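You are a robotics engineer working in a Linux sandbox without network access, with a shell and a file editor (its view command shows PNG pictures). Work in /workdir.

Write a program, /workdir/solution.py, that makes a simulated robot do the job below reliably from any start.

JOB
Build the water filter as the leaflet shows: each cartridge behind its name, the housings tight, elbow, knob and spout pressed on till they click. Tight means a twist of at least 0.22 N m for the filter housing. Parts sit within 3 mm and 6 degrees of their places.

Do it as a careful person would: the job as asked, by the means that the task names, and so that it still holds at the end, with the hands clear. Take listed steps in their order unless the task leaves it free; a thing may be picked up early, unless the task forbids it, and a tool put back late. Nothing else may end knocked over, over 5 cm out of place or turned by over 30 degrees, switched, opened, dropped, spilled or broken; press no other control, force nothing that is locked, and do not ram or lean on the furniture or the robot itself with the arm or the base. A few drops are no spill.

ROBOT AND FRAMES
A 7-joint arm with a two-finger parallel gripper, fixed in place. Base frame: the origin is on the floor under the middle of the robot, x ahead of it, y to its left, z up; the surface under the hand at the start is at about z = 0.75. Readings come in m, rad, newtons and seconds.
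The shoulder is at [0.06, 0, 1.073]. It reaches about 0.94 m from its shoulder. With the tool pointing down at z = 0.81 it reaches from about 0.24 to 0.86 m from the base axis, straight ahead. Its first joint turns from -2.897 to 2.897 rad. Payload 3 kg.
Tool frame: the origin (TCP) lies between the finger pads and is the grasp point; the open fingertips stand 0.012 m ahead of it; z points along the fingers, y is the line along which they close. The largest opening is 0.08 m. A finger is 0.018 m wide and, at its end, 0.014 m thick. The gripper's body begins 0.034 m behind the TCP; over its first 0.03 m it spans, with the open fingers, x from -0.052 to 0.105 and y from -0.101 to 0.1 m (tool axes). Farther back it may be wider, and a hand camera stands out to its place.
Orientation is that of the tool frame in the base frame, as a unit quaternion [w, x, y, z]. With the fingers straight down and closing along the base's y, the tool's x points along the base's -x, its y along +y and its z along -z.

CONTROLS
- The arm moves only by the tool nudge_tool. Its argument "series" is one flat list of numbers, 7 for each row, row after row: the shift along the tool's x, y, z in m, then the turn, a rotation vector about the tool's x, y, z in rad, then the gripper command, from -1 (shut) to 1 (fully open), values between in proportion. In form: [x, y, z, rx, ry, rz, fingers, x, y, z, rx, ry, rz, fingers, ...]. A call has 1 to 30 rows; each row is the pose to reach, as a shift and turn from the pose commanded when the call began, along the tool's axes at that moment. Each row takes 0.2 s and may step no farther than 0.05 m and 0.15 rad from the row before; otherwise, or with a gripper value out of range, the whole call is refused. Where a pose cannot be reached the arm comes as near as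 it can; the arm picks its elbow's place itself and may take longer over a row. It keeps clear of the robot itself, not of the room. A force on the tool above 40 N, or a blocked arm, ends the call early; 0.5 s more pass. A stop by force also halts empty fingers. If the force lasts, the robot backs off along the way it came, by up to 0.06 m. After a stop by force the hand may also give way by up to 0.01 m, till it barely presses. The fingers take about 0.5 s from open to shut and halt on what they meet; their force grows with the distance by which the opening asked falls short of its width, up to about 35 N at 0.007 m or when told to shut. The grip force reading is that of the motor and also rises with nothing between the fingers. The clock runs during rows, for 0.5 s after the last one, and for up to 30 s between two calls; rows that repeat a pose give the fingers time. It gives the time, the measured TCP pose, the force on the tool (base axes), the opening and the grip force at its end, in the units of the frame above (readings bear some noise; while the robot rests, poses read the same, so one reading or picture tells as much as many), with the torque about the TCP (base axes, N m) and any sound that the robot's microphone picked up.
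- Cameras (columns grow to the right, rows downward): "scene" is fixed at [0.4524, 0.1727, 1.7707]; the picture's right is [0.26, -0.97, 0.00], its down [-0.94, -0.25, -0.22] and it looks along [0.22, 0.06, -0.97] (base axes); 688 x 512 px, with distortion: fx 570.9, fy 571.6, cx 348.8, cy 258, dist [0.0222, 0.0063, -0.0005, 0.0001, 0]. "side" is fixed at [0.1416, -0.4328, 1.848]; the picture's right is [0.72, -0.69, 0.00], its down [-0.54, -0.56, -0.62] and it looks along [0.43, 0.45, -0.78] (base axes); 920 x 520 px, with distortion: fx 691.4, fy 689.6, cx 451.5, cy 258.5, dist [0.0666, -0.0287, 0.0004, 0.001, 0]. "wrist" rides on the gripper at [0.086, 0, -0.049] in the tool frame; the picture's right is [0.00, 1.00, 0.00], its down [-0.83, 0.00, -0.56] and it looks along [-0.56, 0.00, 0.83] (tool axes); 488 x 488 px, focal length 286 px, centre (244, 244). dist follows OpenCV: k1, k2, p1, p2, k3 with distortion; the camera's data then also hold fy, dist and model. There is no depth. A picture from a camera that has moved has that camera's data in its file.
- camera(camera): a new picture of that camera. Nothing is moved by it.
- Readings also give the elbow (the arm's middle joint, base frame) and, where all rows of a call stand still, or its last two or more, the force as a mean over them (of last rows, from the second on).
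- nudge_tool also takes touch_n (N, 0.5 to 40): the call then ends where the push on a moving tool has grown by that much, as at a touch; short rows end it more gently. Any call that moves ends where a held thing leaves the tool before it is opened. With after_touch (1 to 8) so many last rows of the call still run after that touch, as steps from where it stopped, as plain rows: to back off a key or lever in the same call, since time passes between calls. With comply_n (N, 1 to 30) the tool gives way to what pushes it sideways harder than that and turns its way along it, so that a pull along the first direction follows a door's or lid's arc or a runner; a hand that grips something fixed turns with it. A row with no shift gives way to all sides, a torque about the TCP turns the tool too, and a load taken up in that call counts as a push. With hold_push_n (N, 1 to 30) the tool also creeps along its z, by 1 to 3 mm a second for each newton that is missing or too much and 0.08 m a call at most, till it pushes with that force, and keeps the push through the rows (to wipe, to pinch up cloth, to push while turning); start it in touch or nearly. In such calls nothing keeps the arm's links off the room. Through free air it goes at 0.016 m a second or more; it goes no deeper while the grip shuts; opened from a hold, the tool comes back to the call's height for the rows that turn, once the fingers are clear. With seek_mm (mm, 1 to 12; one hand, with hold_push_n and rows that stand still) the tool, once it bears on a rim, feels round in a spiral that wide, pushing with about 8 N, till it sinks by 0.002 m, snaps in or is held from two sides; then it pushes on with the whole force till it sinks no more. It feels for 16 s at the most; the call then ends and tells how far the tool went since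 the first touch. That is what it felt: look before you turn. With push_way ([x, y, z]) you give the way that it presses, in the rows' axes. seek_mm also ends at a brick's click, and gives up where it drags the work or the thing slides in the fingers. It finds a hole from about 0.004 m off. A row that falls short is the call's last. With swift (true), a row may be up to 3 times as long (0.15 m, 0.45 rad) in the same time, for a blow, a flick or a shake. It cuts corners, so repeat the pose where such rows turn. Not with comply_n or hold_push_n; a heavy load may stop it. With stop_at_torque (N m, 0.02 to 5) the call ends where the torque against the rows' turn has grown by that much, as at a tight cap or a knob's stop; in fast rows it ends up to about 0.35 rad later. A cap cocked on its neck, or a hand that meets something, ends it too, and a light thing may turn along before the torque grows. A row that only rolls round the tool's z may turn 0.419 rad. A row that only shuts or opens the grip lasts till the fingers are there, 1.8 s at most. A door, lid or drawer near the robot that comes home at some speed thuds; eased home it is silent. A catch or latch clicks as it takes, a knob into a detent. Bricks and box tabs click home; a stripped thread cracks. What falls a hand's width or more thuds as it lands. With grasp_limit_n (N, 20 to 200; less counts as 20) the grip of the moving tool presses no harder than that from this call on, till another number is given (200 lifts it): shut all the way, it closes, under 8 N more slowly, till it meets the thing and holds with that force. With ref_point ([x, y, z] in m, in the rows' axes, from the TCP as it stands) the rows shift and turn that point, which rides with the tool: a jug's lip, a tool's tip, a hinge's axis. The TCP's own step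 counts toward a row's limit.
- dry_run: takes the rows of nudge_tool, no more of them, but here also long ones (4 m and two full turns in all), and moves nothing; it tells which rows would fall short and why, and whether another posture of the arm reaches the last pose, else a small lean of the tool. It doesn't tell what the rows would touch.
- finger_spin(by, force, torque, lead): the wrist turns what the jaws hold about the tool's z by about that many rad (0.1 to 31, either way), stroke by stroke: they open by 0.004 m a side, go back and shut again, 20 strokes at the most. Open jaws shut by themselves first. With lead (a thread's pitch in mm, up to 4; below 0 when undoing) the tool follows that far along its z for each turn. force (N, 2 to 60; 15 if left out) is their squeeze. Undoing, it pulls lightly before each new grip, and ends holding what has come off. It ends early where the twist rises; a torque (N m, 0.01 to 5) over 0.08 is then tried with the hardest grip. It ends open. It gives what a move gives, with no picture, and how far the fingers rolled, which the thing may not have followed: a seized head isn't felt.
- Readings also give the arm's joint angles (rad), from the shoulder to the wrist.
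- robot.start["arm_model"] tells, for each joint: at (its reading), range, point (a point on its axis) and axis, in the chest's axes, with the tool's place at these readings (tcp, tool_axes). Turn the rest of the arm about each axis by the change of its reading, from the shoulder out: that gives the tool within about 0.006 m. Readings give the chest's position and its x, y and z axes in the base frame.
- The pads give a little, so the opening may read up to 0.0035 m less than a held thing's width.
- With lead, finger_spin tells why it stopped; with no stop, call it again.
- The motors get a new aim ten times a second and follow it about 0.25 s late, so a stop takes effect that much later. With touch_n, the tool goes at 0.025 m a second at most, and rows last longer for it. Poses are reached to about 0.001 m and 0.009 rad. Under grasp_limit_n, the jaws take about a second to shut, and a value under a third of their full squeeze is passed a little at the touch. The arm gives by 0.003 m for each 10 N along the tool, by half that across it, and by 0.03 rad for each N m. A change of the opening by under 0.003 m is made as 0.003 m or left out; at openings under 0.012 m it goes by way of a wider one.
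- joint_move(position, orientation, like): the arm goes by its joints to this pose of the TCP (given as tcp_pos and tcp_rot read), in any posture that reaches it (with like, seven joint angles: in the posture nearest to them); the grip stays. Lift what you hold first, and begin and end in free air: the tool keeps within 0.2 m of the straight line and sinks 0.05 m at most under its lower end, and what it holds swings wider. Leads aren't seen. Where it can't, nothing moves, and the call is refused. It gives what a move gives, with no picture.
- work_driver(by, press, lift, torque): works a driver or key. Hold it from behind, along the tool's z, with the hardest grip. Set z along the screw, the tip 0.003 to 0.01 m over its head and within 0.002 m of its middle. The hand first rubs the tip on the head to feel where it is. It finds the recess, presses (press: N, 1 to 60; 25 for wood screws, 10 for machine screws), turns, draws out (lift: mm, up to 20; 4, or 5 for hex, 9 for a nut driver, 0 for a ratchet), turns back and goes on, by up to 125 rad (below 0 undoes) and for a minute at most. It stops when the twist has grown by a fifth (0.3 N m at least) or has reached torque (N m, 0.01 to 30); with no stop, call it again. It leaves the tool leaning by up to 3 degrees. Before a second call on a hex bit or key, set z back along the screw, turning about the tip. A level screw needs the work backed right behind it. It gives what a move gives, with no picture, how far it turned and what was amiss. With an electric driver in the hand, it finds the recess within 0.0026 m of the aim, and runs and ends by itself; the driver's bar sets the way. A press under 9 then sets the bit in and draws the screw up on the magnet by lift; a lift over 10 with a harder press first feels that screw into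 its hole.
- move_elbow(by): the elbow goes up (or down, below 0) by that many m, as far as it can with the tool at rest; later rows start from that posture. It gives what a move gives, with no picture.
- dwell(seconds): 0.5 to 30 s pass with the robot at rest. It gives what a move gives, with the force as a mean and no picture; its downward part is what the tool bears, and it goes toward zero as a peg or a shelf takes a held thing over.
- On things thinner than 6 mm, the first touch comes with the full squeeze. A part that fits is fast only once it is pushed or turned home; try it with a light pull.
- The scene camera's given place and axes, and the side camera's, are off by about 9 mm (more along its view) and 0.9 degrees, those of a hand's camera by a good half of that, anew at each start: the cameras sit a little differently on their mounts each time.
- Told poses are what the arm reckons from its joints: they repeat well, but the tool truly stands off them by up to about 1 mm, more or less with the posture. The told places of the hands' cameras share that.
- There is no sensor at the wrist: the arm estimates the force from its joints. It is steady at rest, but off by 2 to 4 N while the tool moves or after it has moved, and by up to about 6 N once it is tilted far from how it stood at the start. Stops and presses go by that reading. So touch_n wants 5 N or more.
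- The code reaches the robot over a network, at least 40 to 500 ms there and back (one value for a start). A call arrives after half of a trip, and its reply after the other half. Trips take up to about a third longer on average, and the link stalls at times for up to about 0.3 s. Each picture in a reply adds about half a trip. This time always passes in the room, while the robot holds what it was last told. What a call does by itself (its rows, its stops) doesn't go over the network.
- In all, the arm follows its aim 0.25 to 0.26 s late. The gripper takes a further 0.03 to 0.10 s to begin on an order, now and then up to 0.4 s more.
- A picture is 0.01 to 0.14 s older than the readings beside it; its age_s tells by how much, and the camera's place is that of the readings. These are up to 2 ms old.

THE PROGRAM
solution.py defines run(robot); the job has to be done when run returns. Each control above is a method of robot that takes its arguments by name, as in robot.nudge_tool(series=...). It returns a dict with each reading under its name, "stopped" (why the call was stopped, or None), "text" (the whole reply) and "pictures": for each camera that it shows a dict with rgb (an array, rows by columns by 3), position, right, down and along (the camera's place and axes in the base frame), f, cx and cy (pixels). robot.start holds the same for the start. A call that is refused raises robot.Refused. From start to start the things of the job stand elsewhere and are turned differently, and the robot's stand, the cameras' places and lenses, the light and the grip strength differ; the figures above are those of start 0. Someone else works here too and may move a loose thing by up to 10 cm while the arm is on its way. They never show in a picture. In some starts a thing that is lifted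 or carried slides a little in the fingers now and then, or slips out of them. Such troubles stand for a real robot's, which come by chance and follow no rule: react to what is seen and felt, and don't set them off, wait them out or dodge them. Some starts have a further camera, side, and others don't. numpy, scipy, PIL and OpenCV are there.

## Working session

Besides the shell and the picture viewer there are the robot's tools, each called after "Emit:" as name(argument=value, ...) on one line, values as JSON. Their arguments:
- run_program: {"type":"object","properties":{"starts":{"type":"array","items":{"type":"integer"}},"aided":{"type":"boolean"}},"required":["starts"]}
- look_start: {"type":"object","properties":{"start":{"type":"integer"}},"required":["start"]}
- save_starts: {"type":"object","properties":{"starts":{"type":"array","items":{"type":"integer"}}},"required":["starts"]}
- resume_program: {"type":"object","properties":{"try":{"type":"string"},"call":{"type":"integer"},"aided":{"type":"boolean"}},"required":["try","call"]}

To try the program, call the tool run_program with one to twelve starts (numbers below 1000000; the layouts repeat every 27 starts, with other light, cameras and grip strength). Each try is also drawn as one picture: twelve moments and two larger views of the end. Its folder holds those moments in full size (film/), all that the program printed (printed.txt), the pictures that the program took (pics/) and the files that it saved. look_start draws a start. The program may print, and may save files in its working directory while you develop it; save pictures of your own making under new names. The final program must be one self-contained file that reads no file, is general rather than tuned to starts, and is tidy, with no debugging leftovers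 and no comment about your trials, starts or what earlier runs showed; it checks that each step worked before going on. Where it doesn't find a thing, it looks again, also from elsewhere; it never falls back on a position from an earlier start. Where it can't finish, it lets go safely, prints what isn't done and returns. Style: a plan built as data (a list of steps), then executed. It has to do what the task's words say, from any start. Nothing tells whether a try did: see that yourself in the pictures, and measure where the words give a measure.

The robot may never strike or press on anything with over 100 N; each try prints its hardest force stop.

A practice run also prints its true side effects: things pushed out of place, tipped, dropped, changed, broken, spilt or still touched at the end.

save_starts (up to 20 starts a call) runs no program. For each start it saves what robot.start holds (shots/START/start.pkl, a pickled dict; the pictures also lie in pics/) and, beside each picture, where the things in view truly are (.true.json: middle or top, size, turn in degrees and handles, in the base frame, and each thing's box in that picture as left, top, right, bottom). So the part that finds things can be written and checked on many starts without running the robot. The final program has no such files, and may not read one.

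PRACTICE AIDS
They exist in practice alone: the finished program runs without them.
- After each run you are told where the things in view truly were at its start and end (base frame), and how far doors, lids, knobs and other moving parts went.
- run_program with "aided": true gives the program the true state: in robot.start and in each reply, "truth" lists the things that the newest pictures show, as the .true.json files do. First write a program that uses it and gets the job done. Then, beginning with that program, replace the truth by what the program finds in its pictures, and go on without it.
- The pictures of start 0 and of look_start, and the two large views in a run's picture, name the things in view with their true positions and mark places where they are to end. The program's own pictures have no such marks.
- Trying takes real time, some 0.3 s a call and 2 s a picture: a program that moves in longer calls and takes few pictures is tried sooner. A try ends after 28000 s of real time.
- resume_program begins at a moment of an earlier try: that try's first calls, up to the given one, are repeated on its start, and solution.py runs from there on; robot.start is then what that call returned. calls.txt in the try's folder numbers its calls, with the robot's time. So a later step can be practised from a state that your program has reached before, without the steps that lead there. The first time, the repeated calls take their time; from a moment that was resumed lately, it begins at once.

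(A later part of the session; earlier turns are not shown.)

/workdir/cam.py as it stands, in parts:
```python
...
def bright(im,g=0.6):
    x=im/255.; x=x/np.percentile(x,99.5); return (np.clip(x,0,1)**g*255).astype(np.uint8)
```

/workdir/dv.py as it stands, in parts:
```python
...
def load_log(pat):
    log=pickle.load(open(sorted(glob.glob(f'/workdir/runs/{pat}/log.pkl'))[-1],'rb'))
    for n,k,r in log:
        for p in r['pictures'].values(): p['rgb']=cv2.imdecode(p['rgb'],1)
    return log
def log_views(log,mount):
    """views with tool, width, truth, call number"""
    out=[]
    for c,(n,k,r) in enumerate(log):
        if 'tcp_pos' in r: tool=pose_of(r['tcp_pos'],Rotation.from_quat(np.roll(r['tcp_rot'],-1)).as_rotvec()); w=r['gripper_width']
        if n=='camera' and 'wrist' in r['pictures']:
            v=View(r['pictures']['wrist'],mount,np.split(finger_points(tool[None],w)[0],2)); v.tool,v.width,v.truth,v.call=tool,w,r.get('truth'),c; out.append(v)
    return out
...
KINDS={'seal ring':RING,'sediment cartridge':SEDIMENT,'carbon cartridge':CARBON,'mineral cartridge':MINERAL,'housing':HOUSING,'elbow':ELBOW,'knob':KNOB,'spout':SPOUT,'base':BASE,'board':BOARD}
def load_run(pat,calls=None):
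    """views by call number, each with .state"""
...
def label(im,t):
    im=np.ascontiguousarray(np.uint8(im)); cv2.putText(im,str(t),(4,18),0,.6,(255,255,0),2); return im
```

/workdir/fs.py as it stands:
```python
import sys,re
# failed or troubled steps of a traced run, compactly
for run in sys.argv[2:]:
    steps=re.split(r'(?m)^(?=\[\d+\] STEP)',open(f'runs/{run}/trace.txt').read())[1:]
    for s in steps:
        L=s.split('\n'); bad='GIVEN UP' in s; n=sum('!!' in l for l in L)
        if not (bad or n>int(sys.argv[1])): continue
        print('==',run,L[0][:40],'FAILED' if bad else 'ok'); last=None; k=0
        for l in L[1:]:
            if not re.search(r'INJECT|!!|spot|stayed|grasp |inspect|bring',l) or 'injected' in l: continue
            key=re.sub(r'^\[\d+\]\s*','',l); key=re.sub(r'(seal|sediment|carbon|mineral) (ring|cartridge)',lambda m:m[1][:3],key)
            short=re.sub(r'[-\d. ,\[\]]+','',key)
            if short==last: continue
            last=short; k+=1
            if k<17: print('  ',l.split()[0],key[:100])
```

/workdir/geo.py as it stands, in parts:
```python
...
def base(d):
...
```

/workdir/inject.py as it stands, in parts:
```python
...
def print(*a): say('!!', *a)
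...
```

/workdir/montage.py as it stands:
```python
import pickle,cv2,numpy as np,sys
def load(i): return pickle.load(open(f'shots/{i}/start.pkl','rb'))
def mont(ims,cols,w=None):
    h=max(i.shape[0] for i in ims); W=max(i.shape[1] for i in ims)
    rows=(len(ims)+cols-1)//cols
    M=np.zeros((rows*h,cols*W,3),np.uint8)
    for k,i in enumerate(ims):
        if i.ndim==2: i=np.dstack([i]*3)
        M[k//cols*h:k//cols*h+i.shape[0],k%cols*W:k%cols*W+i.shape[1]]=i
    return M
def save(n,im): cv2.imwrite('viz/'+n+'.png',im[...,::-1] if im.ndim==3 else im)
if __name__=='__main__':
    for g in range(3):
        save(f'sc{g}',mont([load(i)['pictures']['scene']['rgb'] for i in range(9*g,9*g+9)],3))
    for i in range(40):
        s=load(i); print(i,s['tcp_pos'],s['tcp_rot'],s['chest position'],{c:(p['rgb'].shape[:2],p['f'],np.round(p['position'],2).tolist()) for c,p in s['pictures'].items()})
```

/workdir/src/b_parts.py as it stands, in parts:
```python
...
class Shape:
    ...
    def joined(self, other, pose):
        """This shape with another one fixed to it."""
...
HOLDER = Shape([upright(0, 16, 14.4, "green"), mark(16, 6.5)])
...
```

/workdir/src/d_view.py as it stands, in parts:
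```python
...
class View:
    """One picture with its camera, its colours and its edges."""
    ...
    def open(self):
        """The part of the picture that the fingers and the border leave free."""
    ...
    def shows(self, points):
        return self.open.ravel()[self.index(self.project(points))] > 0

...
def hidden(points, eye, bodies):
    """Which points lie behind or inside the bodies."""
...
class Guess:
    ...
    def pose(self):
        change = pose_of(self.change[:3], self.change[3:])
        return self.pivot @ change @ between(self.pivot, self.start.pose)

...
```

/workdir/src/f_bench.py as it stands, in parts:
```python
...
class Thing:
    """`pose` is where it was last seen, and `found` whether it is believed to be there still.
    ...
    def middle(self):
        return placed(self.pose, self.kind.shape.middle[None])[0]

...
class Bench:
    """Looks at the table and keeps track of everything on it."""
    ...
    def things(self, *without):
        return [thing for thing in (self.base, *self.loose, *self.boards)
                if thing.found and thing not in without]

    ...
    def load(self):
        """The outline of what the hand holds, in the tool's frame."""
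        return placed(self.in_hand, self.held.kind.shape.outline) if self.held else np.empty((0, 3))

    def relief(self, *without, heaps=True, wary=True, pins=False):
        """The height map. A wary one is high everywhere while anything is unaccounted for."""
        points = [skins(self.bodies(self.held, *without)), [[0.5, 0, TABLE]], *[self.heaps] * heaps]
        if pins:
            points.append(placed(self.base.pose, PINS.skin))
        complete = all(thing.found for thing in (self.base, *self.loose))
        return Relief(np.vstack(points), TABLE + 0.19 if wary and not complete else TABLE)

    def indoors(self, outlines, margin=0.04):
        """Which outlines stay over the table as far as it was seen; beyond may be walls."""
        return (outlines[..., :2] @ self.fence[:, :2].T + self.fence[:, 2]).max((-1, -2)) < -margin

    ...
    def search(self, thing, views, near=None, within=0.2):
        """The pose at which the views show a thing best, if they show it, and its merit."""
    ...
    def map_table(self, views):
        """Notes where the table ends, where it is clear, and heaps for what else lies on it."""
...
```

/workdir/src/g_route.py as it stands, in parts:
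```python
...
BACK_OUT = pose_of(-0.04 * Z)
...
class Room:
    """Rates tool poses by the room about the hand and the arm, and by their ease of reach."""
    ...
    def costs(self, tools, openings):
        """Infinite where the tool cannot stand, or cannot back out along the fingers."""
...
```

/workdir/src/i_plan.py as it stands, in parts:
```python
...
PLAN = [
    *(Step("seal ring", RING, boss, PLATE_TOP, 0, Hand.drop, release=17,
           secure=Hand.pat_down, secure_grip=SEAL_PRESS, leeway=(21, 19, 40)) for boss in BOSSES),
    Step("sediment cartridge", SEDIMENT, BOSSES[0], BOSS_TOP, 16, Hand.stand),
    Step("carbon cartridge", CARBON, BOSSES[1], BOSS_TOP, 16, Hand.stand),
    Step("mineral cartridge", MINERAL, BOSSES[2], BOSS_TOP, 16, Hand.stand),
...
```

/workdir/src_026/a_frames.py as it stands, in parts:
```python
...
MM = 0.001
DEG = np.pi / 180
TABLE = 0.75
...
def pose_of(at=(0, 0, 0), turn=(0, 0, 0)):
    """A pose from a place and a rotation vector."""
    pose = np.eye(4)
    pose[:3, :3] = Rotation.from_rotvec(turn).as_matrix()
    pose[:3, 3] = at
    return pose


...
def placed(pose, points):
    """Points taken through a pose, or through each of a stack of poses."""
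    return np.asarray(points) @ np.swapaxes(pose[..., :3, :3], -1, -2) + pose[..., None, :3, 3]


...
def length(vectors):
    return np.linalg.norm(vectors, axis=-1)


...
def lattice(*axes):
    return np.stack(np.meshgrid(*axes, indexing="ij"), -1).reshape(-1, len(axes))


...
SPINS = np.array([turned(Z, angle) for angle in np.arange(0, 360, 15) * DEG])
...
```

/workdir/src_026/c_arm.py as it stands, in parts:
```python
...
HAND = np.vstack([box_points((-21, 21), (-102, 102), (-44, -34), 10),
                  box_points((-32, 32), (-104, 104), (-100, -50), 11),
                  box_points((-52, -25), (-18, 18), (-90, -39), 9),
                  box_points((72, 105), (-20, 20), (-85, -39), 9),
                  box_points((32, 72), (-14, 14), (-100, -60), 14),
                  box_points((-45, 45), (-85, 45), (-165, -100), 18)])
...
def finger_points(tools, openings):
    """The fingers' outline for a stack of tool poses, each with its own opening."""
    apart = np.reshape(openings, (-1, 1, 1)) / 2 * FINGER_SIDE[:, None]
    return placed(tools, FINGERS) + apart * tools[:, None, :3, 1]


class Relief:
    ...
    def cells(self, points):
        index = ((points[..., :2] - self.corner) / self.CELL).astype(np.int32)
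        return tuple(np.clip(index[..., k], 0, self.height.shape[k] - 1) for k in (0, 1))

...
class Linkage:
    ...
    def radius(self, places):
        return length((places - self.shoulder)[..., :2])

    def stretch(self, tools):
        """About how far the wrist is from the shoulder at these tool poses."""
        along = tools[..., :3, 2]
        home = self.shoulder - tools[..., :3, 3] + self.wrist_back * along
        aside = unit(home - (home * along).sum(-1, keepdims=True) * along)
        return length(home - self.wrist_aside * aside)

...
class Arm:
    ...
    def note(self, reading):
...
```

```bash
cd /workdir; cat rp.py vw.py; ls runs | tail -8; sed -n 238,258p src/b_parts.py; python fs.py 9 $(ls runs | grep '^033') | cut -c1-130 | head -150
```

```text
# offline replay of a clean run's survey from its pictures
from dv import *
import json
from PIL import Image
def pics(run):
    P=sorted([p[:-4] for p in glob.glob(f'runs/{run}/pics/*_wrist.png') if not p.split('/')[-1].startswith('000')],key=lambda p:int(p.split('/')[-1].split('_')[0]))
    return P
def load(p,w,mount):
    j=json.load(open(p+'.json')); j['rgb']=np.array(Image.open(p+'.png').convert('RGB'))
    r,d,a=map(np.array,(j['right'],j['down'],j['along']))
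    x=unit(-0.83*d-0.56*a); z=unit(-0.56*d+0.83*a); R=np.c_[x,r,z]
    tool=np.eye(4); tool[:3,:3]=Rotation.from_matrix(R).as_matrix(); tool[:3,3]=np.array(j['position'])-tool[:3,:3]@CAMERA
    v=View(j,mount,np.split(finger_points(tool[None],w)[0],2)); v.tool=tool; return v
class Fake:
    Refused=Exception
    def __init__(s,n): s.start=pickle.load(open(f'shots/{n}/start.pkl','rb'))
def bench_for(run,n):
    b=Bench(Fake(n),[Thing(s.name,s.kind) for s in PLAN]); P=pics(run); b.seen=[]
    b.go=lambda t:None
    def snap():
        v=load(P[len(b.seen)],.08,b.mount); b.seen.append(v); return v
    b.snap=snap; b.look_at=lambda *a,**k:snap()
    return b
def truth(n):
    T={}
    for f in glob.glob(f'shots/{n}/pics/*.true.json'):
        for t in json.load(open(f))['things']: T[t['name'],tuple(np.round(t.get('centre',[0]),2))]=t
    return list(T.values())
class Stop(Exception): pass
def surveyed(run):
    n=int(run.split('start')[1]); b=bench_for(run,n); f=f'/tmp/sv_{run}.pkl'
    if not os.path.exists(f):
        def loc(t): raise Stop
        b.locate=loc
        try: b.survey()
        except Stop: pass
        pickle.dump(([(t.pose,t.found) for t in (b.base,*b.boards,*b.loose)],b.mount.offset,b.mount.cast,b.fence),open(f,'wb'))
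        b=bench_for(run,n)
    S,b.mount.offset,b.mount.cast,b.fence=pickle.load(open(f,'rb'))
    for t,(p,fd) in zip((b.base,*b.boards,*b.loose),S): t.pose,t.found=p,fd
    cams=[int(l.split()[0]) for l in open(f'runs/{run}/calls.txt') if l.strip().endswith('camera')]
    P=dict(zip(cams,pics(run)))
    b.view=lambda c,w=.064: load(P[c],w,b.mount)
    return b
from dv import *
# vw.py run:call[:crop] ...
ims=[]
for a in sys.argv[1:]:
    run,cs=a.split(':'); cs=[int(c) for c in cs.split(',')]
    S=[s['call'] for s in pickle.load(open(glob.glob(f'runs/{run}/states.pkl')[0],'rb'))]
    cs=[min(S,key=lambda s:abs(s-c)) for c in cs]; V=load_run(run,cs)
    for c in cs: ims.append(label(cv2.resize(bright(V[c].rgb,.8),(380,380),interpolation=cv2.INTER_AREA),f'{run[9:]}:{c}'))
save('m',mont(ims,4))
029_start121
030_start118
031_start118
032_start118
033_start108
033_start113
033_start117
033_start123
    + [grip for height in (35, 65, 90) for clearance, back in ((10, 0), (4, 6))
       for grip in grips_at((0, 0, height), Y, 56.5, SIDE_LEANS, 2.5, clearance, (back,))])

KNOB = Kind(
    Shape([upright(0, 18.5, 14.7, "blue"), upright(18.5, 20, 14.7, "blue", "", top_radius=13),
           mark(0, 4.2)]),
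    likely=0.45, rests=(np.eye(4), lying(14.6), pose_of(20 * MM * Z, np.pi * Y)),
    round=True, squat=True, spacing=3 * MM,
    grips=grips_at((0, 0, 10), Y, 29.3, range(-150, 151, 10), clearance=8, backs=(4.5, 7, 9)))

ELBOW = Kind(
    Shape([upright(0, 1.8, 4.3, "", "a", top_radius=6), upright(1.8, 14, 6, "white", "s"),
           upright(14, 40, 9.5, "white"), Cone((0, -6, 32), (0, -26, 32), 8, 8, "white", "bs"),
           Cone((0, -26, 32), (0, -30, 32), 7, 7, "blue", "bs")]),
    rests=(np.eye(4), lying(9.5), lying(9.5, -1), pose_of(40 * MM * Z, np.pi * Y)),
    grips=both_ways((0, 0, 30), X, 19, LEANS, clearance=8, backs=(0, 3))
    + both_ways((0, -10.2, 32), Y, 39.5, STEEP_LEANS, cost=1.0, clearance=7, backs=(5, 8, 11))
    + both_ways((0, -10.2, 29), Y, 39.5, (-150, -135, 135, 150), cost=1.0, clearance=7,
                backs=(6, 9, 12))
    + while_lying(9.5, [((36, -10.2), Y, 39.5), ((20, 0), X, 40), ((20, 5), X, 40),
                        ((32, -23), X, 16)], cost=1.0),
== 033_start108 [629] STEP housing t=1508 cpu 197 rss 36 FAILED
   [632] stayed housing True 0.82 err[1.8, -0.3, 0.1] z0.758 t0
   [632] grasp housing w40 lean 0.2
   [642] bring to base lean 0.2
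   [644] INJECT drop housing 27 37 [739.6, 187.7, 1028.9]
   [655] spot housing True 2 err[1.4, -1.0, -3.0] z0.744 t91
   [661] stayed housing True 0.59 err[1.2, -1.2, 0.3] z0.744 t91
   [661] !! housing: no grip leads to its place
   [667] stayed housing True 0.60 err[1.3, -1.3, 0.6] z0.744 t91
   [667] !! housing: no grip leads to its place
   [674] stayed housing True 0.59 err[1.7, -1.2, 0.3] z0.744 t91
   [674] !! housing: no grip leads to its place
   [681] stayed housing True 0.60 err[1.1, -1.2, 0.6] z0.744 t91
   [681] !! housing: no grip leads to its place
   [689] stayed housing True 0.58 err[1.4, -1.1, 0.4] z0.744 t91
   [689] !! housing: no grip leads to its place
   [697] stayed housing True 0.60 err[1.2, -1.3, 0.7] z0.744 t91
== 033_start113 [46] STEP seal ring t=162 cpu 70 rss 380 FAILED
   [49] stayed sea True 0.80 err[-0.2, 0.9, -1.4] z0.766 t0
   [49] grasp sea w4 lean 11.2
   [61] bring to base lean 11.8
   [63] INJECT drop sea 25 38 [379.8, 610.5, 831.2]
   [74] spot sea False 2 err[-7.0, -13.9, 44.4] z0.741 t56
   [131] !! sea: the sea is nowhere to be seen
   [139] spot sea False 2 err[-7.0, -13.9, 44.4] z0.741 t56
   [145] !! sea: no more sweeps
   [152] spot sea False 2 err[-7.0, -13.9, 44.4] z0.741 t56
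   [156] !! sea: no more sweeps
   [162] spot sea False 2 err[-7.0, -13.9, 44.4] z0.741 t56
   [170] !! sea: no more sweeps
   [177] spot sea False 2 err[-7.0, -13.9, 44.4] z0.741 t56
   [184] spot sea True 4 err[0.2, -5.0, -5.3] z0.741 t56
   [189] stayed sea True 0.83 err[-0.2, 1.3, -0.2] z0.741 t56
   [189] !! sea: no grip leads to its place
== 033_start113 [299] STEP seal ring t=717 cpu 152 rss 5 FAILED
   [305] stayed sea True 0.80 err[-0.5, 1.7, -0.0] z0.741 t56
   [305] !! sea: no grip leads to its place
   [311] stayed sea True 0.81 err[-0.0, 1.0, -0.9] z0.741 t56
   [311] !! sea: no grip leads to its place
   [317] stayed sea True 0.82 err[-0.1, 1.1, -0.7] z0.741 t56
   [317] !! sea: no grip leads to its place
   [323] stayed sea True 0.82 err[-0.1, 0.9, -0.8] z0.741 t56
   [323] !! sea: no grip leads to its place
   [330] stayed sea True 0.82 err[-0.1, 1.0, -0.8] z0.741 t56
   [330] !! sea: no grip leads to its place
   [335] stayed sea True 0.81 err[-0.2, 0.9, -0.8] z0.741 t56
   [335] !! sea: no grip leads to its place
   [342] stayed sea True 0.82 err[-0.0, 0.8, -0.9] z0.741 t56
   [342] !! sea: no grip leads to its place
== 033_start113 [494] STEP mineral cartridge t=1131 cpu  FAILED
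   [497] stayed min True 0.79 err[-0.1, 0.9, 0.2] z0.758 t0
   [497] grasp min w40 lean 20.1
   [508] bring to base lean 20.1
   [510] INJECT drop min 10 21 [506.2, 613.5, 918.7]
   [520] spot min True 2 err[-0.3, 1.5, -0.2] z0.742 t90
   [525] stayed min True 0.72 err[-0.7, 1.3, 0.4] z0.742 t90
   [525] !! min: no grip leads to its place
   [531] stayed min True 0.72 err[-0.4, 1.3, 0.1] z0.742 t90
   [531] !! min: no grip leads to its place
   [539] stayed min True 0.71 err[-0.4, 1.5, 0.1] z0.742 t90
   [539] !! min: no grip leads to its place
   [547] stayed min True 0.73 err[-0.5, 1.4, 0.1] z0.742 t90
   [547] !! min: no grip leads to its place
   [555] stayed min True 0.72 err[-0.6, 1.3, 0.1] z0.742 t90
   [555] !! min: no grip leads to its place
   [562] stayed min True 0.73 err[-0.4, 1.2, 0.1] z0.742 t90
== 033_start113 [562] STEP housing t=1287 cpu 237 rss 55 FAILED
   [565] stayed housing True 0.78 err[-0.4, 0.6, 0.7] z0.758 t0
   [565] grasp housing w40 lean 0.0
   [578] bring to base lean 0.1
   [580] INJECT drop housing 19 29 [417.1, 534.8, 1029.3]
   [589] spot housing True 2 err[-0.1, 0.6, -0.7] z0.749 t90
   [595] stayed housing True 0.60 err[-0.7, 0.9, 0.1] z0.749 t90
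   [595] grasp housing w57 lean 30.9
   [606] bring to base lean 60.1
   [610] !! housing: the base is not where it was seen
   [619] spot base False 2 err[-0.8, 0.8, 0.3]
   [679] !! housing: the base is nowhere to be seen
   [687] spot base False 2 err[-0.8, 0.8, 0.3]
   [694] !! housing: no more sweeps
   [704] spot base False 2 err[-0.8, 0.8, 0.3]
   [710] !! housing: no more sweeps
   [719] spot base False 2 err[-0.8, 0.8, 0.3]
== 033_start113 [746] STEP housing t=1792 cpu 374 rss 60 FAILED
   [753] spot base True 2 err[-0.6, 0.8, 0.5]
   [756] stayed housing True 0.73 err[-0.7, 0.9, 0.3] z0.758 t0
   [756] grasp housing w40 lean 10.0
   [765] !! housing: the part slipped from the fingers
   [773] spot housing True 2 err[-0.6, 1.0, 0.4] z0.758 t0
   [778] stayed housing True 0.74 err[-0.7, 0.9, 0.3] z0.758 t0
   [778] grasp housing w40 lean 9.5
   [790] bring to base lean 9.9
   [792] INJECT drop housing 16 19 [467.8, 557.7, 1030.1]
   [801] spot housing True 2 err[0.4, -0.2, -1.7] z0.75 t90
   [806] stayed housing True 0.66 err[-0.4, 0.7, 0.7] z0.75 t90
   [806] !! housing: no grip leads to its place
   [809] stayed housing True 0.79 err[-0.7, 1.1, 0.1] z0.758 t0
   [809] grasp housing w40 lean 0.2
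   [819] bring to base lean 0.1
   [821] INJECT drop housing 9 20 [525.0, 451.9, 1029.5]
== 033_start113 [858] STEP housing t=2055 cpu 426 rss 60 FAILED
   [863] stayed housing False 0.70 err[-0.1, 0.4, -0.1] z0.75 t90
   [868] spot housing True 2 err[0.2, 1.1, -0.1] z0.75 t90
   [871] stayed housing True 0.65 err[0.2, 1.1, -0.1] z0.75 t90
   [871] !! housing: no grip leads to its place
   [879] stayed housing True 0.68 err[-0.0, 0.7, -0.0] z0.75 t90
   [879] !! housing: no grip leads to its place
   [887] stayed housing True 0.67 err[0.1, 1.0, -0.1] z0.75 t90
   [887] !! housing: no grip leads to its place
   [895] stayed housing True 0.69 err[-0.1, 0.8, -0.0] z0.75 t90
   [895] !! housing: no grip leads to its place
   [903] stayed housing True 0.58 err[-0.2, 0.4, -0.1] z0.75 t90
   [903] !! housing: no grip leads to its place
   [909] stayed housing True 0.64 err[-0.1, 0.7, -0.1] z0.75 t90
   [909] !! housing: no grip leads to its place
   [916] stayed housing True 0.63 err[-0.1, 0.9, -0.0] z0.75 t90
   [916] !! housing: no grip leads to its place
== 033_start113 [1219] STEP spout t=2963 cpu 590 rss 608 FAILED
   [1226] stayed spout True 0.54 err[-0.5, 0.8, 0.3] z0.747 t94 y-130.0
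   [1226] grasp spout w26 lean 17.7
   [1238] bring to table lean 16.4
   [1239] INJECT drop spout 5 21 [609.7, 191.6, 827.3]
   [1249] spot spout True 2 err[0.3, 0.5, -0.6] z0.744 t95 y-37.0
   [1255] stayed spout True 0.50 err[0.1, 0.3, -0.5] z0.744 t95 y-37.0
   [1255] !! spout: no grip leads to its place
   [1263] stayed spout True 0.50 err[0.3, 0.4, -0.3] z0.744 t95 y-37.0
   [1263] !! spout: no grip leads to its place
   [1269] stayed spout True 0.49 err[-0.1, 0.4, -0.3] z0.744 t95 y-37.0
   [1269] !! spout: no grip leads to its place
   [1275] stayed spout True 0.50 err[0.0, 0.3, -0.2] z0.744 t95 y-37.0
   [1275] !! spout: no grip leads to its place
   [1282] stayed spout True 0.50 err[-0.1, 0.5, -0.5] z0.744 t95 y-37.0
   [1282] !! spout: no grip leads to its place
   [1290] stayed spout True 0.50 err[0.2, 0.2, -0.5] z0.744 t95 y-37.0
== 033_start117 [233] STEP sediment cartridge t=553 cpu  FAILED
   [236] stayed sed True 0.72 err[0.1, -2.3, 1.0] z0.758 t0
   [236] grasp sed w40 lean 29.9
   [249] bring to base lean 29.8
   [251] INJECT drop sed 18 88 [779.7, 418.1, 889.2]
   [260] spot sed False 2 err[-98.1, -270.2, 94.9] z0.75 t90
   [318] !! sed: the sed is nowhere to be seen
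   [326] spot sed False 2 err[-98.1, -270.2, 94.9] z0.75 t90
   [332] !! sed: no more sweeps
   [338] spot sed False 2 err[-98.1, -270.2, 94.9] z0.75 t90
   [346] !! sed: no more sweeps
   [354] spot sed False 2 err[-98.1, -270.2, 94.9] z0.75 t90
   [360] !! sed: no more sweeps
   [367] spot sed False 2 err[-98.1, -270.2, 94.9] z0.75 t90
   [374] !! sed: no more sweeps
   [381] spot sed False 2 err[-98.1, -270.2, 94.9] z0.75 t90
```

```bash
cd /workdir; export OMP_NUM_THREADS=1; cat > ob2.py <<'EOF'
# offline bench from a traced run at a call
from dv import *
_L={}
def obench(run,call):
    d=glob.glob(f'/workdir/runs/{run}')[0]
    if run not in _L: _L.clear(); _L[run]=(pickle.load(open(d+'/log.pkl','rb')),pickle.load(open(d+'/states.pkl','rb')))
    log,S=_L[run]
    class Fake: Refused=Exception; start=dict(log[0][2])
    Fake.start['pictures']={c:dict(p,rgb=cv2.imdecode(p['rgb'],1)) for c,p in Fake.start['pictures'].items()}
    def setup(b,s):
        T=[Thing(n,KINDS[n],p,f) for n,p,f in s['things']]
        b.base,b.boards,b.loose=T[0],T[1:3],T[3:]; b.mount.offset,b.mount.cast,b.fence=s['off'],s['cast'],s['fence']
        b.holders=s['holders']; b.tray=b.boards[s['tray']] if s['tray'] is not None else None
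        for h in b.holders: b.tray.kind=replace(b.tray.kind,shape=b.tray.kind.shape.joined(HOLDER,h))
    b=Bench(Fake,[])
    first=int(re.search(r'\[(\d+)\] survey',open(d+'/trace.txt').read())[1]); s0=[s for s in S if s['call']<=first][-1]
    def view(c):
        n,k,r=log[c]; q=next(log[i][2] for i in range(c,-1,-1) if 'tcp_pos' in log[i][2])
        tool=pose_of(q['tcp_pos'],Rotation.from_quat(np.roll(q['tcp_rot'],-1)).as_rotvec()); p=dict(r['pictures']['wrist']); p['rgb']=cv2.imdecode(p['rgb'],1)
        v=View(p,b.mount,np.split(finger_points(tool[None],q['gripper_width'])[0],2)); v.tool,v.call,v.truth,v.reading=tool,c,r.get('truth'),q; return v
    f=f'/tmp/heaps_{run}.pkl'
    if not os.path.exists(f):
        setup(b,s0); cs=[s['call'] for s in S if s['call']<=first][:-4]
        b.map_table([view(c) for c in cs]); pickle.dump((b.heaps,b.clear),open(f,'wb'))
    b.heaps,b.clear=pickle.load(open(f,'rb'))
    s=[s for s in S if s['call']<=call][-1]; setup(b,s); b.view=view; b.cams=[x['call'] for x in S]
    b.arm.note(view(s['call']).reading)
    T={}
    for c in range(s['call']+1):
        for t in log[c][2].get('truth') or []: T[t['name']]=t
    b.T=T
    for st in PLAN:
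        seat=b.base.pose@st.seat; mid=placed(seat,st.kind.shape.middle[None])[0]
        if any(st.name.split()[0] in t['name'] and 'centre' in t and length(mid-t['centre'])<0.012 for c in range(s['call']+1) for t in log[c][2].get('truth') or []) and not any(t.kind is st.kind and length(t.middle-mid)<0.02 for t in b.loose):
            b.base.kind=replace(b.base.kind,shape=b.base.kind.shape.joined(st.kind.shape,st.seat))
    return b
def astray(b,name):
    c=[t for t in b.loose if t.name.startswith(name)]
    return min(c,key=lambda t:abs(t.pose[2,2]))
def why(b,t):
    room=Room(b,t,pins=True); kind=t.kind
    spins = SPINS if kind.round else SPINS[:1]
    holds,_,op,_=(np.array(c)[:,None] for c in zip(*kind.grips))
    tools=(t.pose@spins@holds); op=np.broadcast_to(op,tools.shape[:2]).ravel(); tools=tools.reshape(-1,4,4)
    tilts=np.arccos(np.clip(-tools[:,2,2],-1,1)); L=b.arm.linkage
    st=np.maximum(L.stretch(tools),L.stretch(tools@BACK_OUT))
    k=tilts<68*DEG; out=[k.sum()]
    k&=abs(tools[:,2,1])<.24; out.append(k.sum())
    k&=st<L.REACH; out.append(k.sum()); tools,op=tools[k],op[k]
    if not len(tools): return out
    g=room.firm.gap; fg=g(finger_points(tools,op)); k=fg>-1.5*MM; out.append(k.sum())
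    k&=g(placed(tools,HAND))>3*MM; out.append(k.sum())
    c=room.costs(tools,op); out.append(np.isfinite(c).sum()); out.append(round(c.min(),1))
    return out
def topmap(b,t,R=0.2):
    rel=b.relief(wary=False); ax=np.arange(-R,R,0.001); P=lattice(ax,ax,[0])+t.middle*[1,1,0]
    h=rel.height[rel.cells(P)].reshape(len(ax),-1)-TABLE; hf=b.relief(heaps=False,wary=False); hf=hf.height[hf.cells(P)].reshape(len(ax),-1)-TABLE
    ind=b.indoors(P[:,None],0).reshape(len(ax),-1)
    im=np.dstack([np.clip(h/0.15,0,1)**.5*255,np.clip(hf/0.15,0,1)**.5*255,80*~ind])
    return np.uint8(im)[::-1,::-1]
EOF
cat > t54.py <<'EOF'
from ob2 import *
ims=[]
for run,call,name in [('033_start108',661,'hou'),('033_start113',305,'seal'),('033_start113',525,'min'),('033_start113',871,'hou'),('033_start113',1255,'spout'),('033_start117',837,'elbow')]:
    b=obench(run,call); t=astray(b,name)
    print(run,call,name,t.middle,t.pose[:3,2],'r',b.arm.linkage.radius(t.middle),'tilt/roll/reach/fingers/hand/all/cost',why(b,t))
    ims.append(label(topmap(b,t),f'{run[9:]}:{call}'))
    ims.append(cv2.resize(bright(b.view(max(c for c in b.cams if c<=call)).rgb,.8),(400,400)))
save('m',mont(ims,4))
EOF
python t54.py
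```

```text
033_start108 661 hou [0.8   0.148 0.776] [-0.252 -0.967 -0.018] r 0.7550213504682699 tilt/roll/reach/fingers/hand/all/cost [np.int64(572), np.int64(68), np.int64(42), np.int64(0), np.int64(0), np.int64(0), np.float64(inf)]
033_start113 305 seal [0.4   0.6   0.775] [-0.042  0.827  0.56 ] r 0.689913487243719 tilt/roll/reach/fingers/hand/all/cost [np.int64(384), np.int64(68), np.int64(0)]
033_start113 525 min [0.5   0.676 0.771] [ 0.912 -0.411 -0.002] r 0.8069417019164671 tilt/roll/reach/fingers/hand/all/cost [np.int64(636), np.int64(76), np.int64(0)]
033_start113 871 hou [0.538 0.425 0.779] [-0.997 -0.082 -0.008] r 0.6399604440222095 tilt/roll/reach/fingers/hand/all/cost [np.int64(576), np.int64(68), np.int64(60), np.int64(0), np.int64(0), np.int64(0), np.float64(inf)]
033_start113 1255 spout [0.721 0.319 0.775] [ 0.391  0.919 -0.055] r 0.7346018336354043 tilt/roll/reach/fingers/hand/all/cost [np.int64(126), np.int64(0), np.int64(0)]
033_start117 837 elbow [ 0.485 -0.207  0.775] [ 0.265  0.058 -0.963] r 0.4729178624772882 tilt/roll/reach/fingers/hand/all/cost [np.int64(24), np.int64(0), np.int64(0)]
```

View /workdir/viz/m.png

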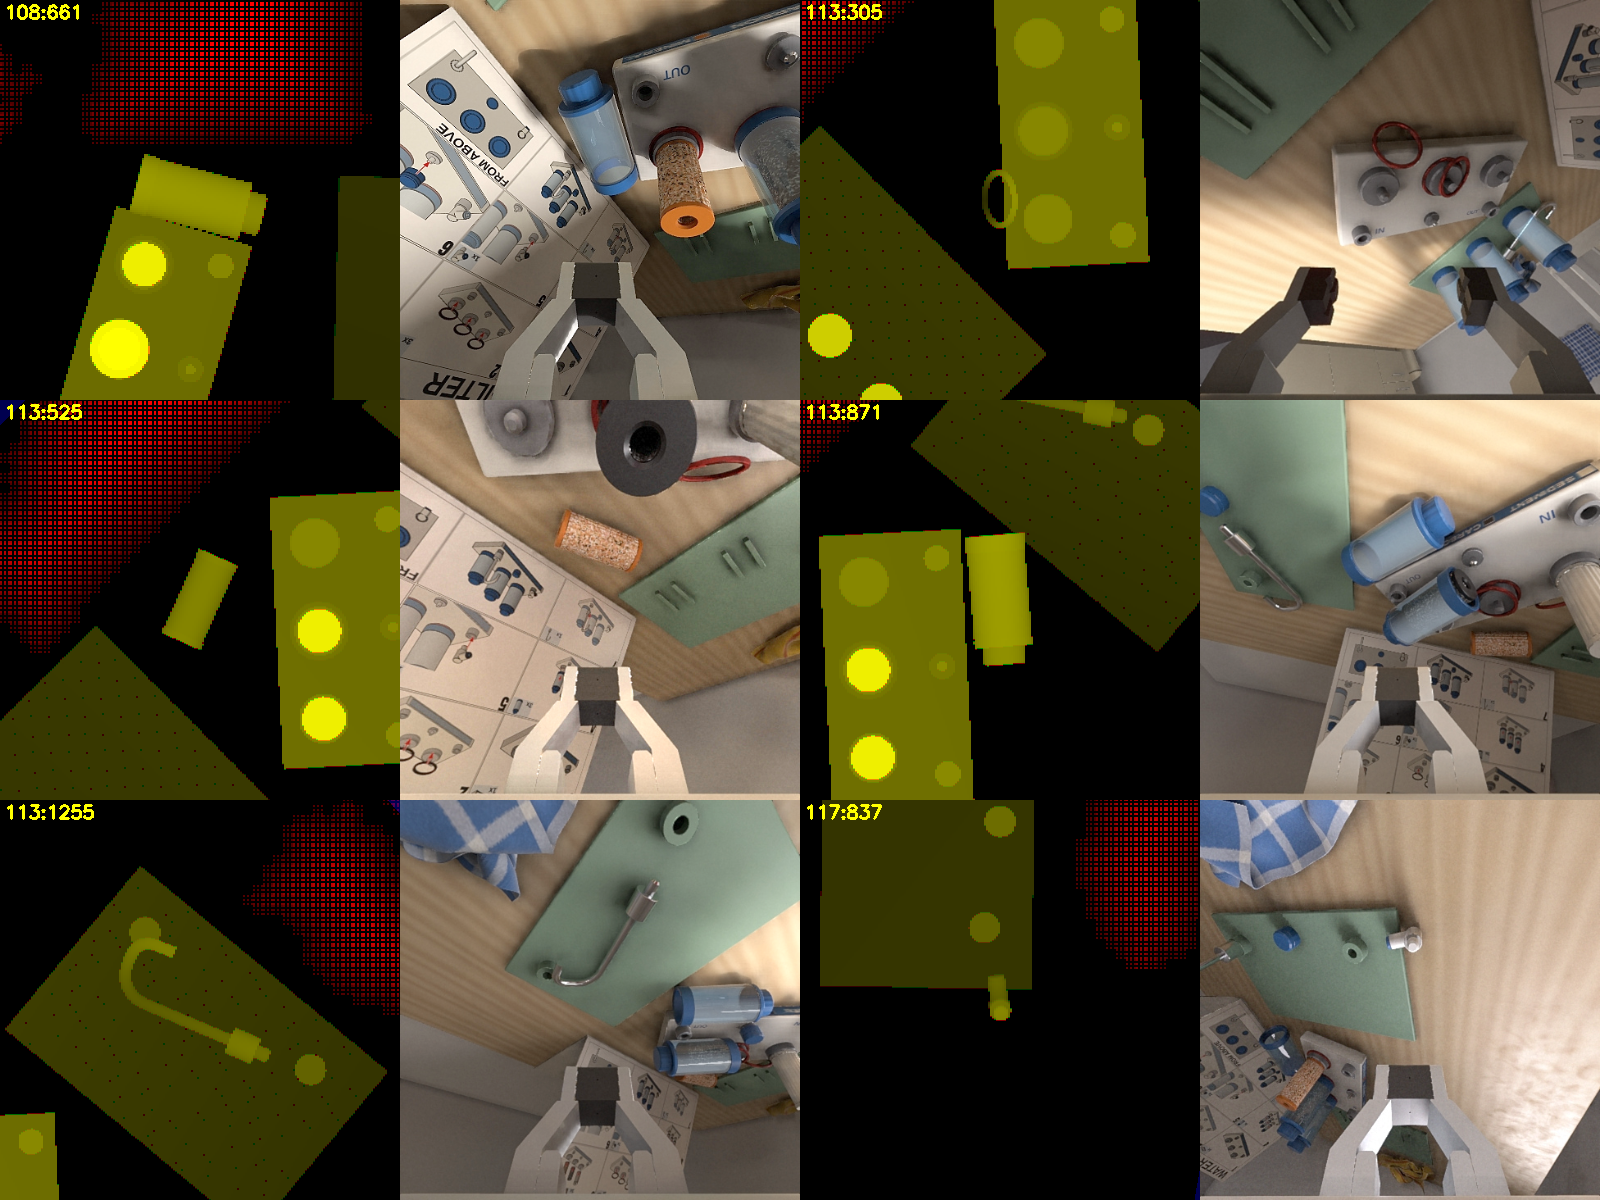

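```bash
cd /workdir; export OMP_NUM_THREADS=1; python fs.py 9 033_start117 033_start123 | cut -c1-110 | grep -v "no more sweeps" | awk '/^==/{n=0} {n++; if(n<12) print}' | tail -n +12; grep -n "^\[7[2-6][0-9]\]" runs/033_start117/trace.txt | cut -c1-210 | head -24
```

```text
== 033_start117 [717] STEP housing t=1863 cpu 293 rss 59 FAILED
   [724] stayed housing True 0.49 err[0.0, -0.1, 0.3] z0.738 t90
   [724] grasp housing w56 lean 43.9
   [727] !! housing: a move was cut short (stopped in row 11: the force on the tool passed its limit at 40 N 
   [735] stayed housing True 0.50 err[-0.1, -0.1, 0.3] z0.738 t90
   [735] grasp housing w56 lean 43.9
   [738] !! housing: a move was cut short (stopped in row 12: the force on the tool passed its limit at 40 N 
   [745] stayed housing True 0.49 err[0.1, -0.1, 0.5] z0.738 t90
   [745] grasp housing w56 lean 43.6
   [748] !! housing: a move was cut short (stopped in row 12: the force on the tool passed its limit at 40 N 
   [754] stayed housing True 0.53 err[-0.0, -0.1, 0.5] z0.738 t90
== 033_start117 [804] STEP elbow t=2098 cpu 331 rss 592 FAILED
   [811] stayed elbow True 0.61 err[0.0, -0.1, -0.1] z0.76 t0 y-91.0
   [811] grasp elbow w19 lean 30.3
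   [820] bring to base lean 30.2
   [821] INJECT drop elbow 4 31 [556.2, -193.1, 965.3]
   [831] spot elbow True 2 err[0.2, 0.8, -0.4] z0.749 t161 y-84.0
   [837] stayed elbow True 0.48 err[0.6, 0.2, 0.6] z0.749 t161 y-84.0
   [837] !! elbow: no grip leads to its place
   [844] stayed elbow True 0.55 err[0.3, 0.2, 0.1] z0.749 t161 y-84.0
   [844] !! elbow: no grip leads to its place
   [850] stayed elbow True 0.52 err[0.4, 0.1, 0.5] z0.749 t161 y-84.0
== 033_start123 [335] STEP carbon cartridge t=745 cpu 13 FAILED
   [338] stayed car True 0.58 err[0.4, -0.3, 0.8] z0.758 t0
   [338] grasp car w40 lean 0.1
   [350] bring to base lean 0.3
   [352] INJECT drop car 8 17 [629.9, 138.8, 892.6]
   [361] spot car False 2 err[-5.9, -79.1, 74.7] z0.744 t59
   [416] !! car: the car is nowhere to be seen
   [423] spot car False 2 err[-5.9, -79.1, 74.7] z0.744 t59
   [434] spot car False 2 err[-5.9, -79.1, 74.7] z0.744 t59
   [444] spot car False 2 err[-5.9, -79.1, 74.7] z0.744 t59
   [457] spot car False 2 err[-5.9, -79.1, 74.7] z0.744 t59
== 033_start123 [542] STEP housing t=1305 cpu 262 rss 57 FAILED
   [545] stayed housing True 0.81 err[0.7, 1.1, 0.8] z0.758 t0
   [545] grasp housing w40 lean 0.3
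   [556] bring to base lean 0.2
   [558] INJECT drop housing 8 19 [706.5, 5.1, 1030.9]
   [568] spot housing True 2 err[0.4, 0.7, 0.3] z0.747 t81
   [573] stayed housing True 0.71 err[0.4, 0.9, -0.1] z0.747 t81
   [573] grasp housing w56 lean 6.5
   [584] bring to table lean 15.0
   [599] stayed housing True 0.68 err[0.5, 0.4, 0.0] z0.744 t91
   [599] grasp housing w57 lean 40.8
295:[724]   stayed housing True 0.49 err[0.0, -0.1, 0.3] z0.738 t90
296:[724]   grasp housing w56 lean 43.9
297:[727]     nudge_tool {} z=0.8547 F [0.3, 3.0, 0.1] w 0.0644 stopped in row 11: the force on the tool passed its limit at 40 N (the readings are from after the stop); the commanded pose is now the measured o
298:[727] !! housing: a move was cut short (stopped in row 11: the force on the tool passed its limit at 40 N (the readings are from after the stop); the commanded pose is now the measured one)
299:[735]   stayed housing True 0.50 err[-0.1, -0.1, 0.3] z0.738 t90
300:[735]   grasp housing w56 lean 43.9
301:[738]     nudge_tool {} z=0.8422 F [0.6, 1.5, -0.5] w 0.0644 stopped in row 12: the force on the tool passed its limit at 40 N (the readings are from after the stop); the commanded pose is now the measured 
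302:[738] !! housing: a move was cut short (stopped in row 12: the force on the tool passed its limit at 40 N (the readings are from after the stop); the commanded pose is now the measured one)
303:[745]   stayed housing True 0.49 err[0.1, -0.1, 0.5] z0.738 t90
304:[745]   grasp housing w56 lean 43.6
305:[748]     nudge_tool {} z=0.8310 F [0.7, 3.0, -2.5] w 0.0644 stopped in row 12: the force on the tool passed its limit at 40 N (the readings are from after the stop); the commanded pose is now the measured 
306:[748] !! housing: a move was cut short (stopped in row 12: the force on the tool passed its limit at 40 N (the readings are from after the stop); the commanded pose is now the measured one)
307:[754]   stayed housing True 0.53 err[-0.0, -0.1, 0.5] z0.738 t90
308:[754]   grasp housing w56 lean 43.6
309:[757]     nudge_tool {} z=0.8292 F [0.4, 1.8, -1.0] w 0.0644 stopped in row 12: the force on the tool passed its limit at 40 N (the readings are from after the stop); the commanded pose is now the measured 
310:[757] !! housing: a move was cut short (stopped in row 12: the force on the tool passed its limit at 40 N (the readings are from after the stop); the commanded pose is now the measured one)
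311:[763]   stayed housing True 0.52 err[-0.0, -0.0, 0.3] z0.738 t90
312:[763]   grasp housing w56 lean 43.8
313:[768]   support housing 0.62 err[-0.0, 0.0, -0.0] z0.738 t90
```

```bash
cd /workdir; export OMP_NUM_THREADS=1; cat > t55.py <<'EOF'
from ob2 import *
b=obench('033_start117',724); t=astray(b,'hou'); print(t.middle,t.pose[:3,2],why(b,t))
for n,x in b.T.items():
    if 'leaf' in n or 'card' in n or 'stand' in n: print(x)
print([n for n in b.T])
log=_L['033_start117'][0] if False else None
import ob2
log=ob2._L['033_start117'][0]
for c in (727,738): 
    r=log[c][2]; T=pose_of(r['tcp_pos'],Rotation.from_quat(np.roll(r['tcp_rot'],-1)).as_rotvec()); print(T)
ims=[topmap(b,t)]+[cv2.resize(bright(b.view(c).rgb,.8),(400,400)) for c in [c for c in b.cams if 718<c<770][-7:]]
save('m',mont(ims,4))
EOF
python t55.py
```

```text
[0.828 0.064 0.779] [ 0.065  0.998 -0.011] [np.int64(576), np.int64(68), np.int64(60), np.int64(48), np.int64(1), np.int64(1), np.float64(16.2)]
{'name': 'filter leaflet', 'centre': [0.948, 0.147, 0.883], 'size': [0.42, 0.193, 0.265], 'yaw': -90.0, 'tilt': 0, 'foot_top_z': [0.75, 1.015]}
['filter base', 'seal ring', 'sediment cartridge', 'carbon cartridge', 'mineral cartridge', 'filter housing', 'inlet elbow', 'valve knob', 'filter spout', 'cartridge board', 'napkin', 'housing board', 'checked towel', 'filter leaflet']
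[[ 0.046  0.998  0.046  0.825]
 [ 0.722 -0.065  0.689  0.002]
 [ 0.691  0.002 -0.723  0.855]
 [ 0.     0.     0.     1.   ]]
[[ 0.04   0.998  0.048  0.826]
 [ 0.723 -0.062  0.688  0.003]
 [ 0.69   0.007 -0.724  0.842]
 [ 0.     0.     0.     1.   ]]
```

View /workdir/viz/m.png

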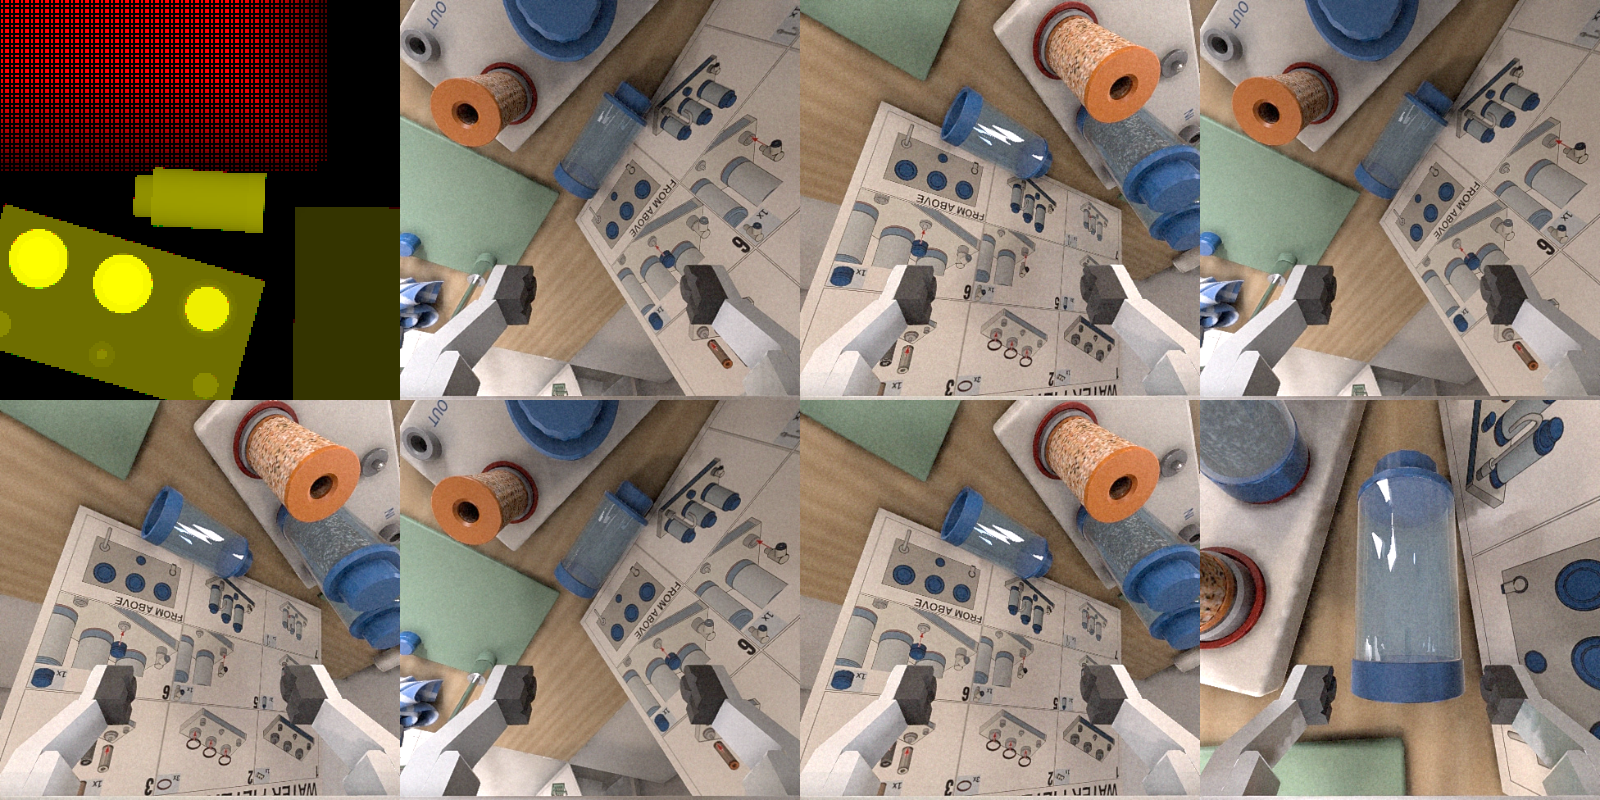

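```bash
cd /workdir; export OMP_NUM_THREADS=1; cp -r src src_033; cat > t56.py <<'EOF'
from ob2 import *
# share of the base in plain sight at each aim, against its support
for run in ('033_start113','033_start123','033_start108'):
    tr=open(f'runs/{run}/trace.txt').read()
    rows=[(int(c),float(s)) for c,s in re.findall(r'\[(\d+)\]   support base ([\d.]+)',tr)]
    V=load_run(run,[c for c,s in rows]); out=[]
    for c,s in rows:
        v=V.get(c)
        if v is None or not v.held: continue
        base=v.things[0]; P=base.outline
        sh=(v.shows(P)&~hidden(P,v.eye,[v.held.body])).mean()
        out.append((round(sh,2),s,v.held.name[:3],c))
    print(run,[(float(a),b,c,d) for a,b,c,d in sorted(out)[:14]])
EOF
python t56.py
```

```text
033_start113 [(0.0, 0.0, 'hou', 610), (0.26, 0.69, 'sed', 420), (0.27, 0.67, 'sed', 423), (0.46, 0.65, 'sea', 260), (0.47, 0.65, 'sea', 257), (0.49, 0.54, 'elb', 1041), (0.55, 0.57, 'elb', 1039), (0.62, 0.71, 'car', 481), (0.63, 0.7, 'car', 478)]
033_start123 [(0.0, 0.0, 'hou', 613), (0.25, 0.62, 'sed', 322), (0.26, 0.65, 'sed', 324), (0.4, 0.52, 'sea', 102), (0.42, 0.58, 'sea', 189), (0.43, 0.54, 'sea', 258), (0.43, 0.55, 'elb', 950), (0.47, 0.62, 'sea', 99), (0.49, 0.65, 'sea', 186), (0.51, 0.55, 'sea', 256), (0.51, 0.6, 'min', 526), (0.52, 0.6, 'min', 529), (0.56, 0.62, 'elb', 947), (0.61, 0.62, 'spo', 1145)]
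033_start108 [(0.26, 0.67, 'sea', 108), (0.32, 0.7, 'sea', 105), (0.35, 0.59, 'sea', 250), (0.41, 0.66, 'sea', 247), (0.43, 0.7, 'sea', 178), (0.48, 0.69, 'min', 479), (0.48, 0.69, 'min', 481), (0.49, 0.76, 'sed', 322), (0.49, 0.77, 'sed', 319), (0.5, 0.78, 'sea', 176), (0.53, 0.69, 'elb', 754), (0.54, 0.73, 'car', 378), (0.54, 0.74, 'car', 381), (0.59, 0.73, 'elb', 751)]
```

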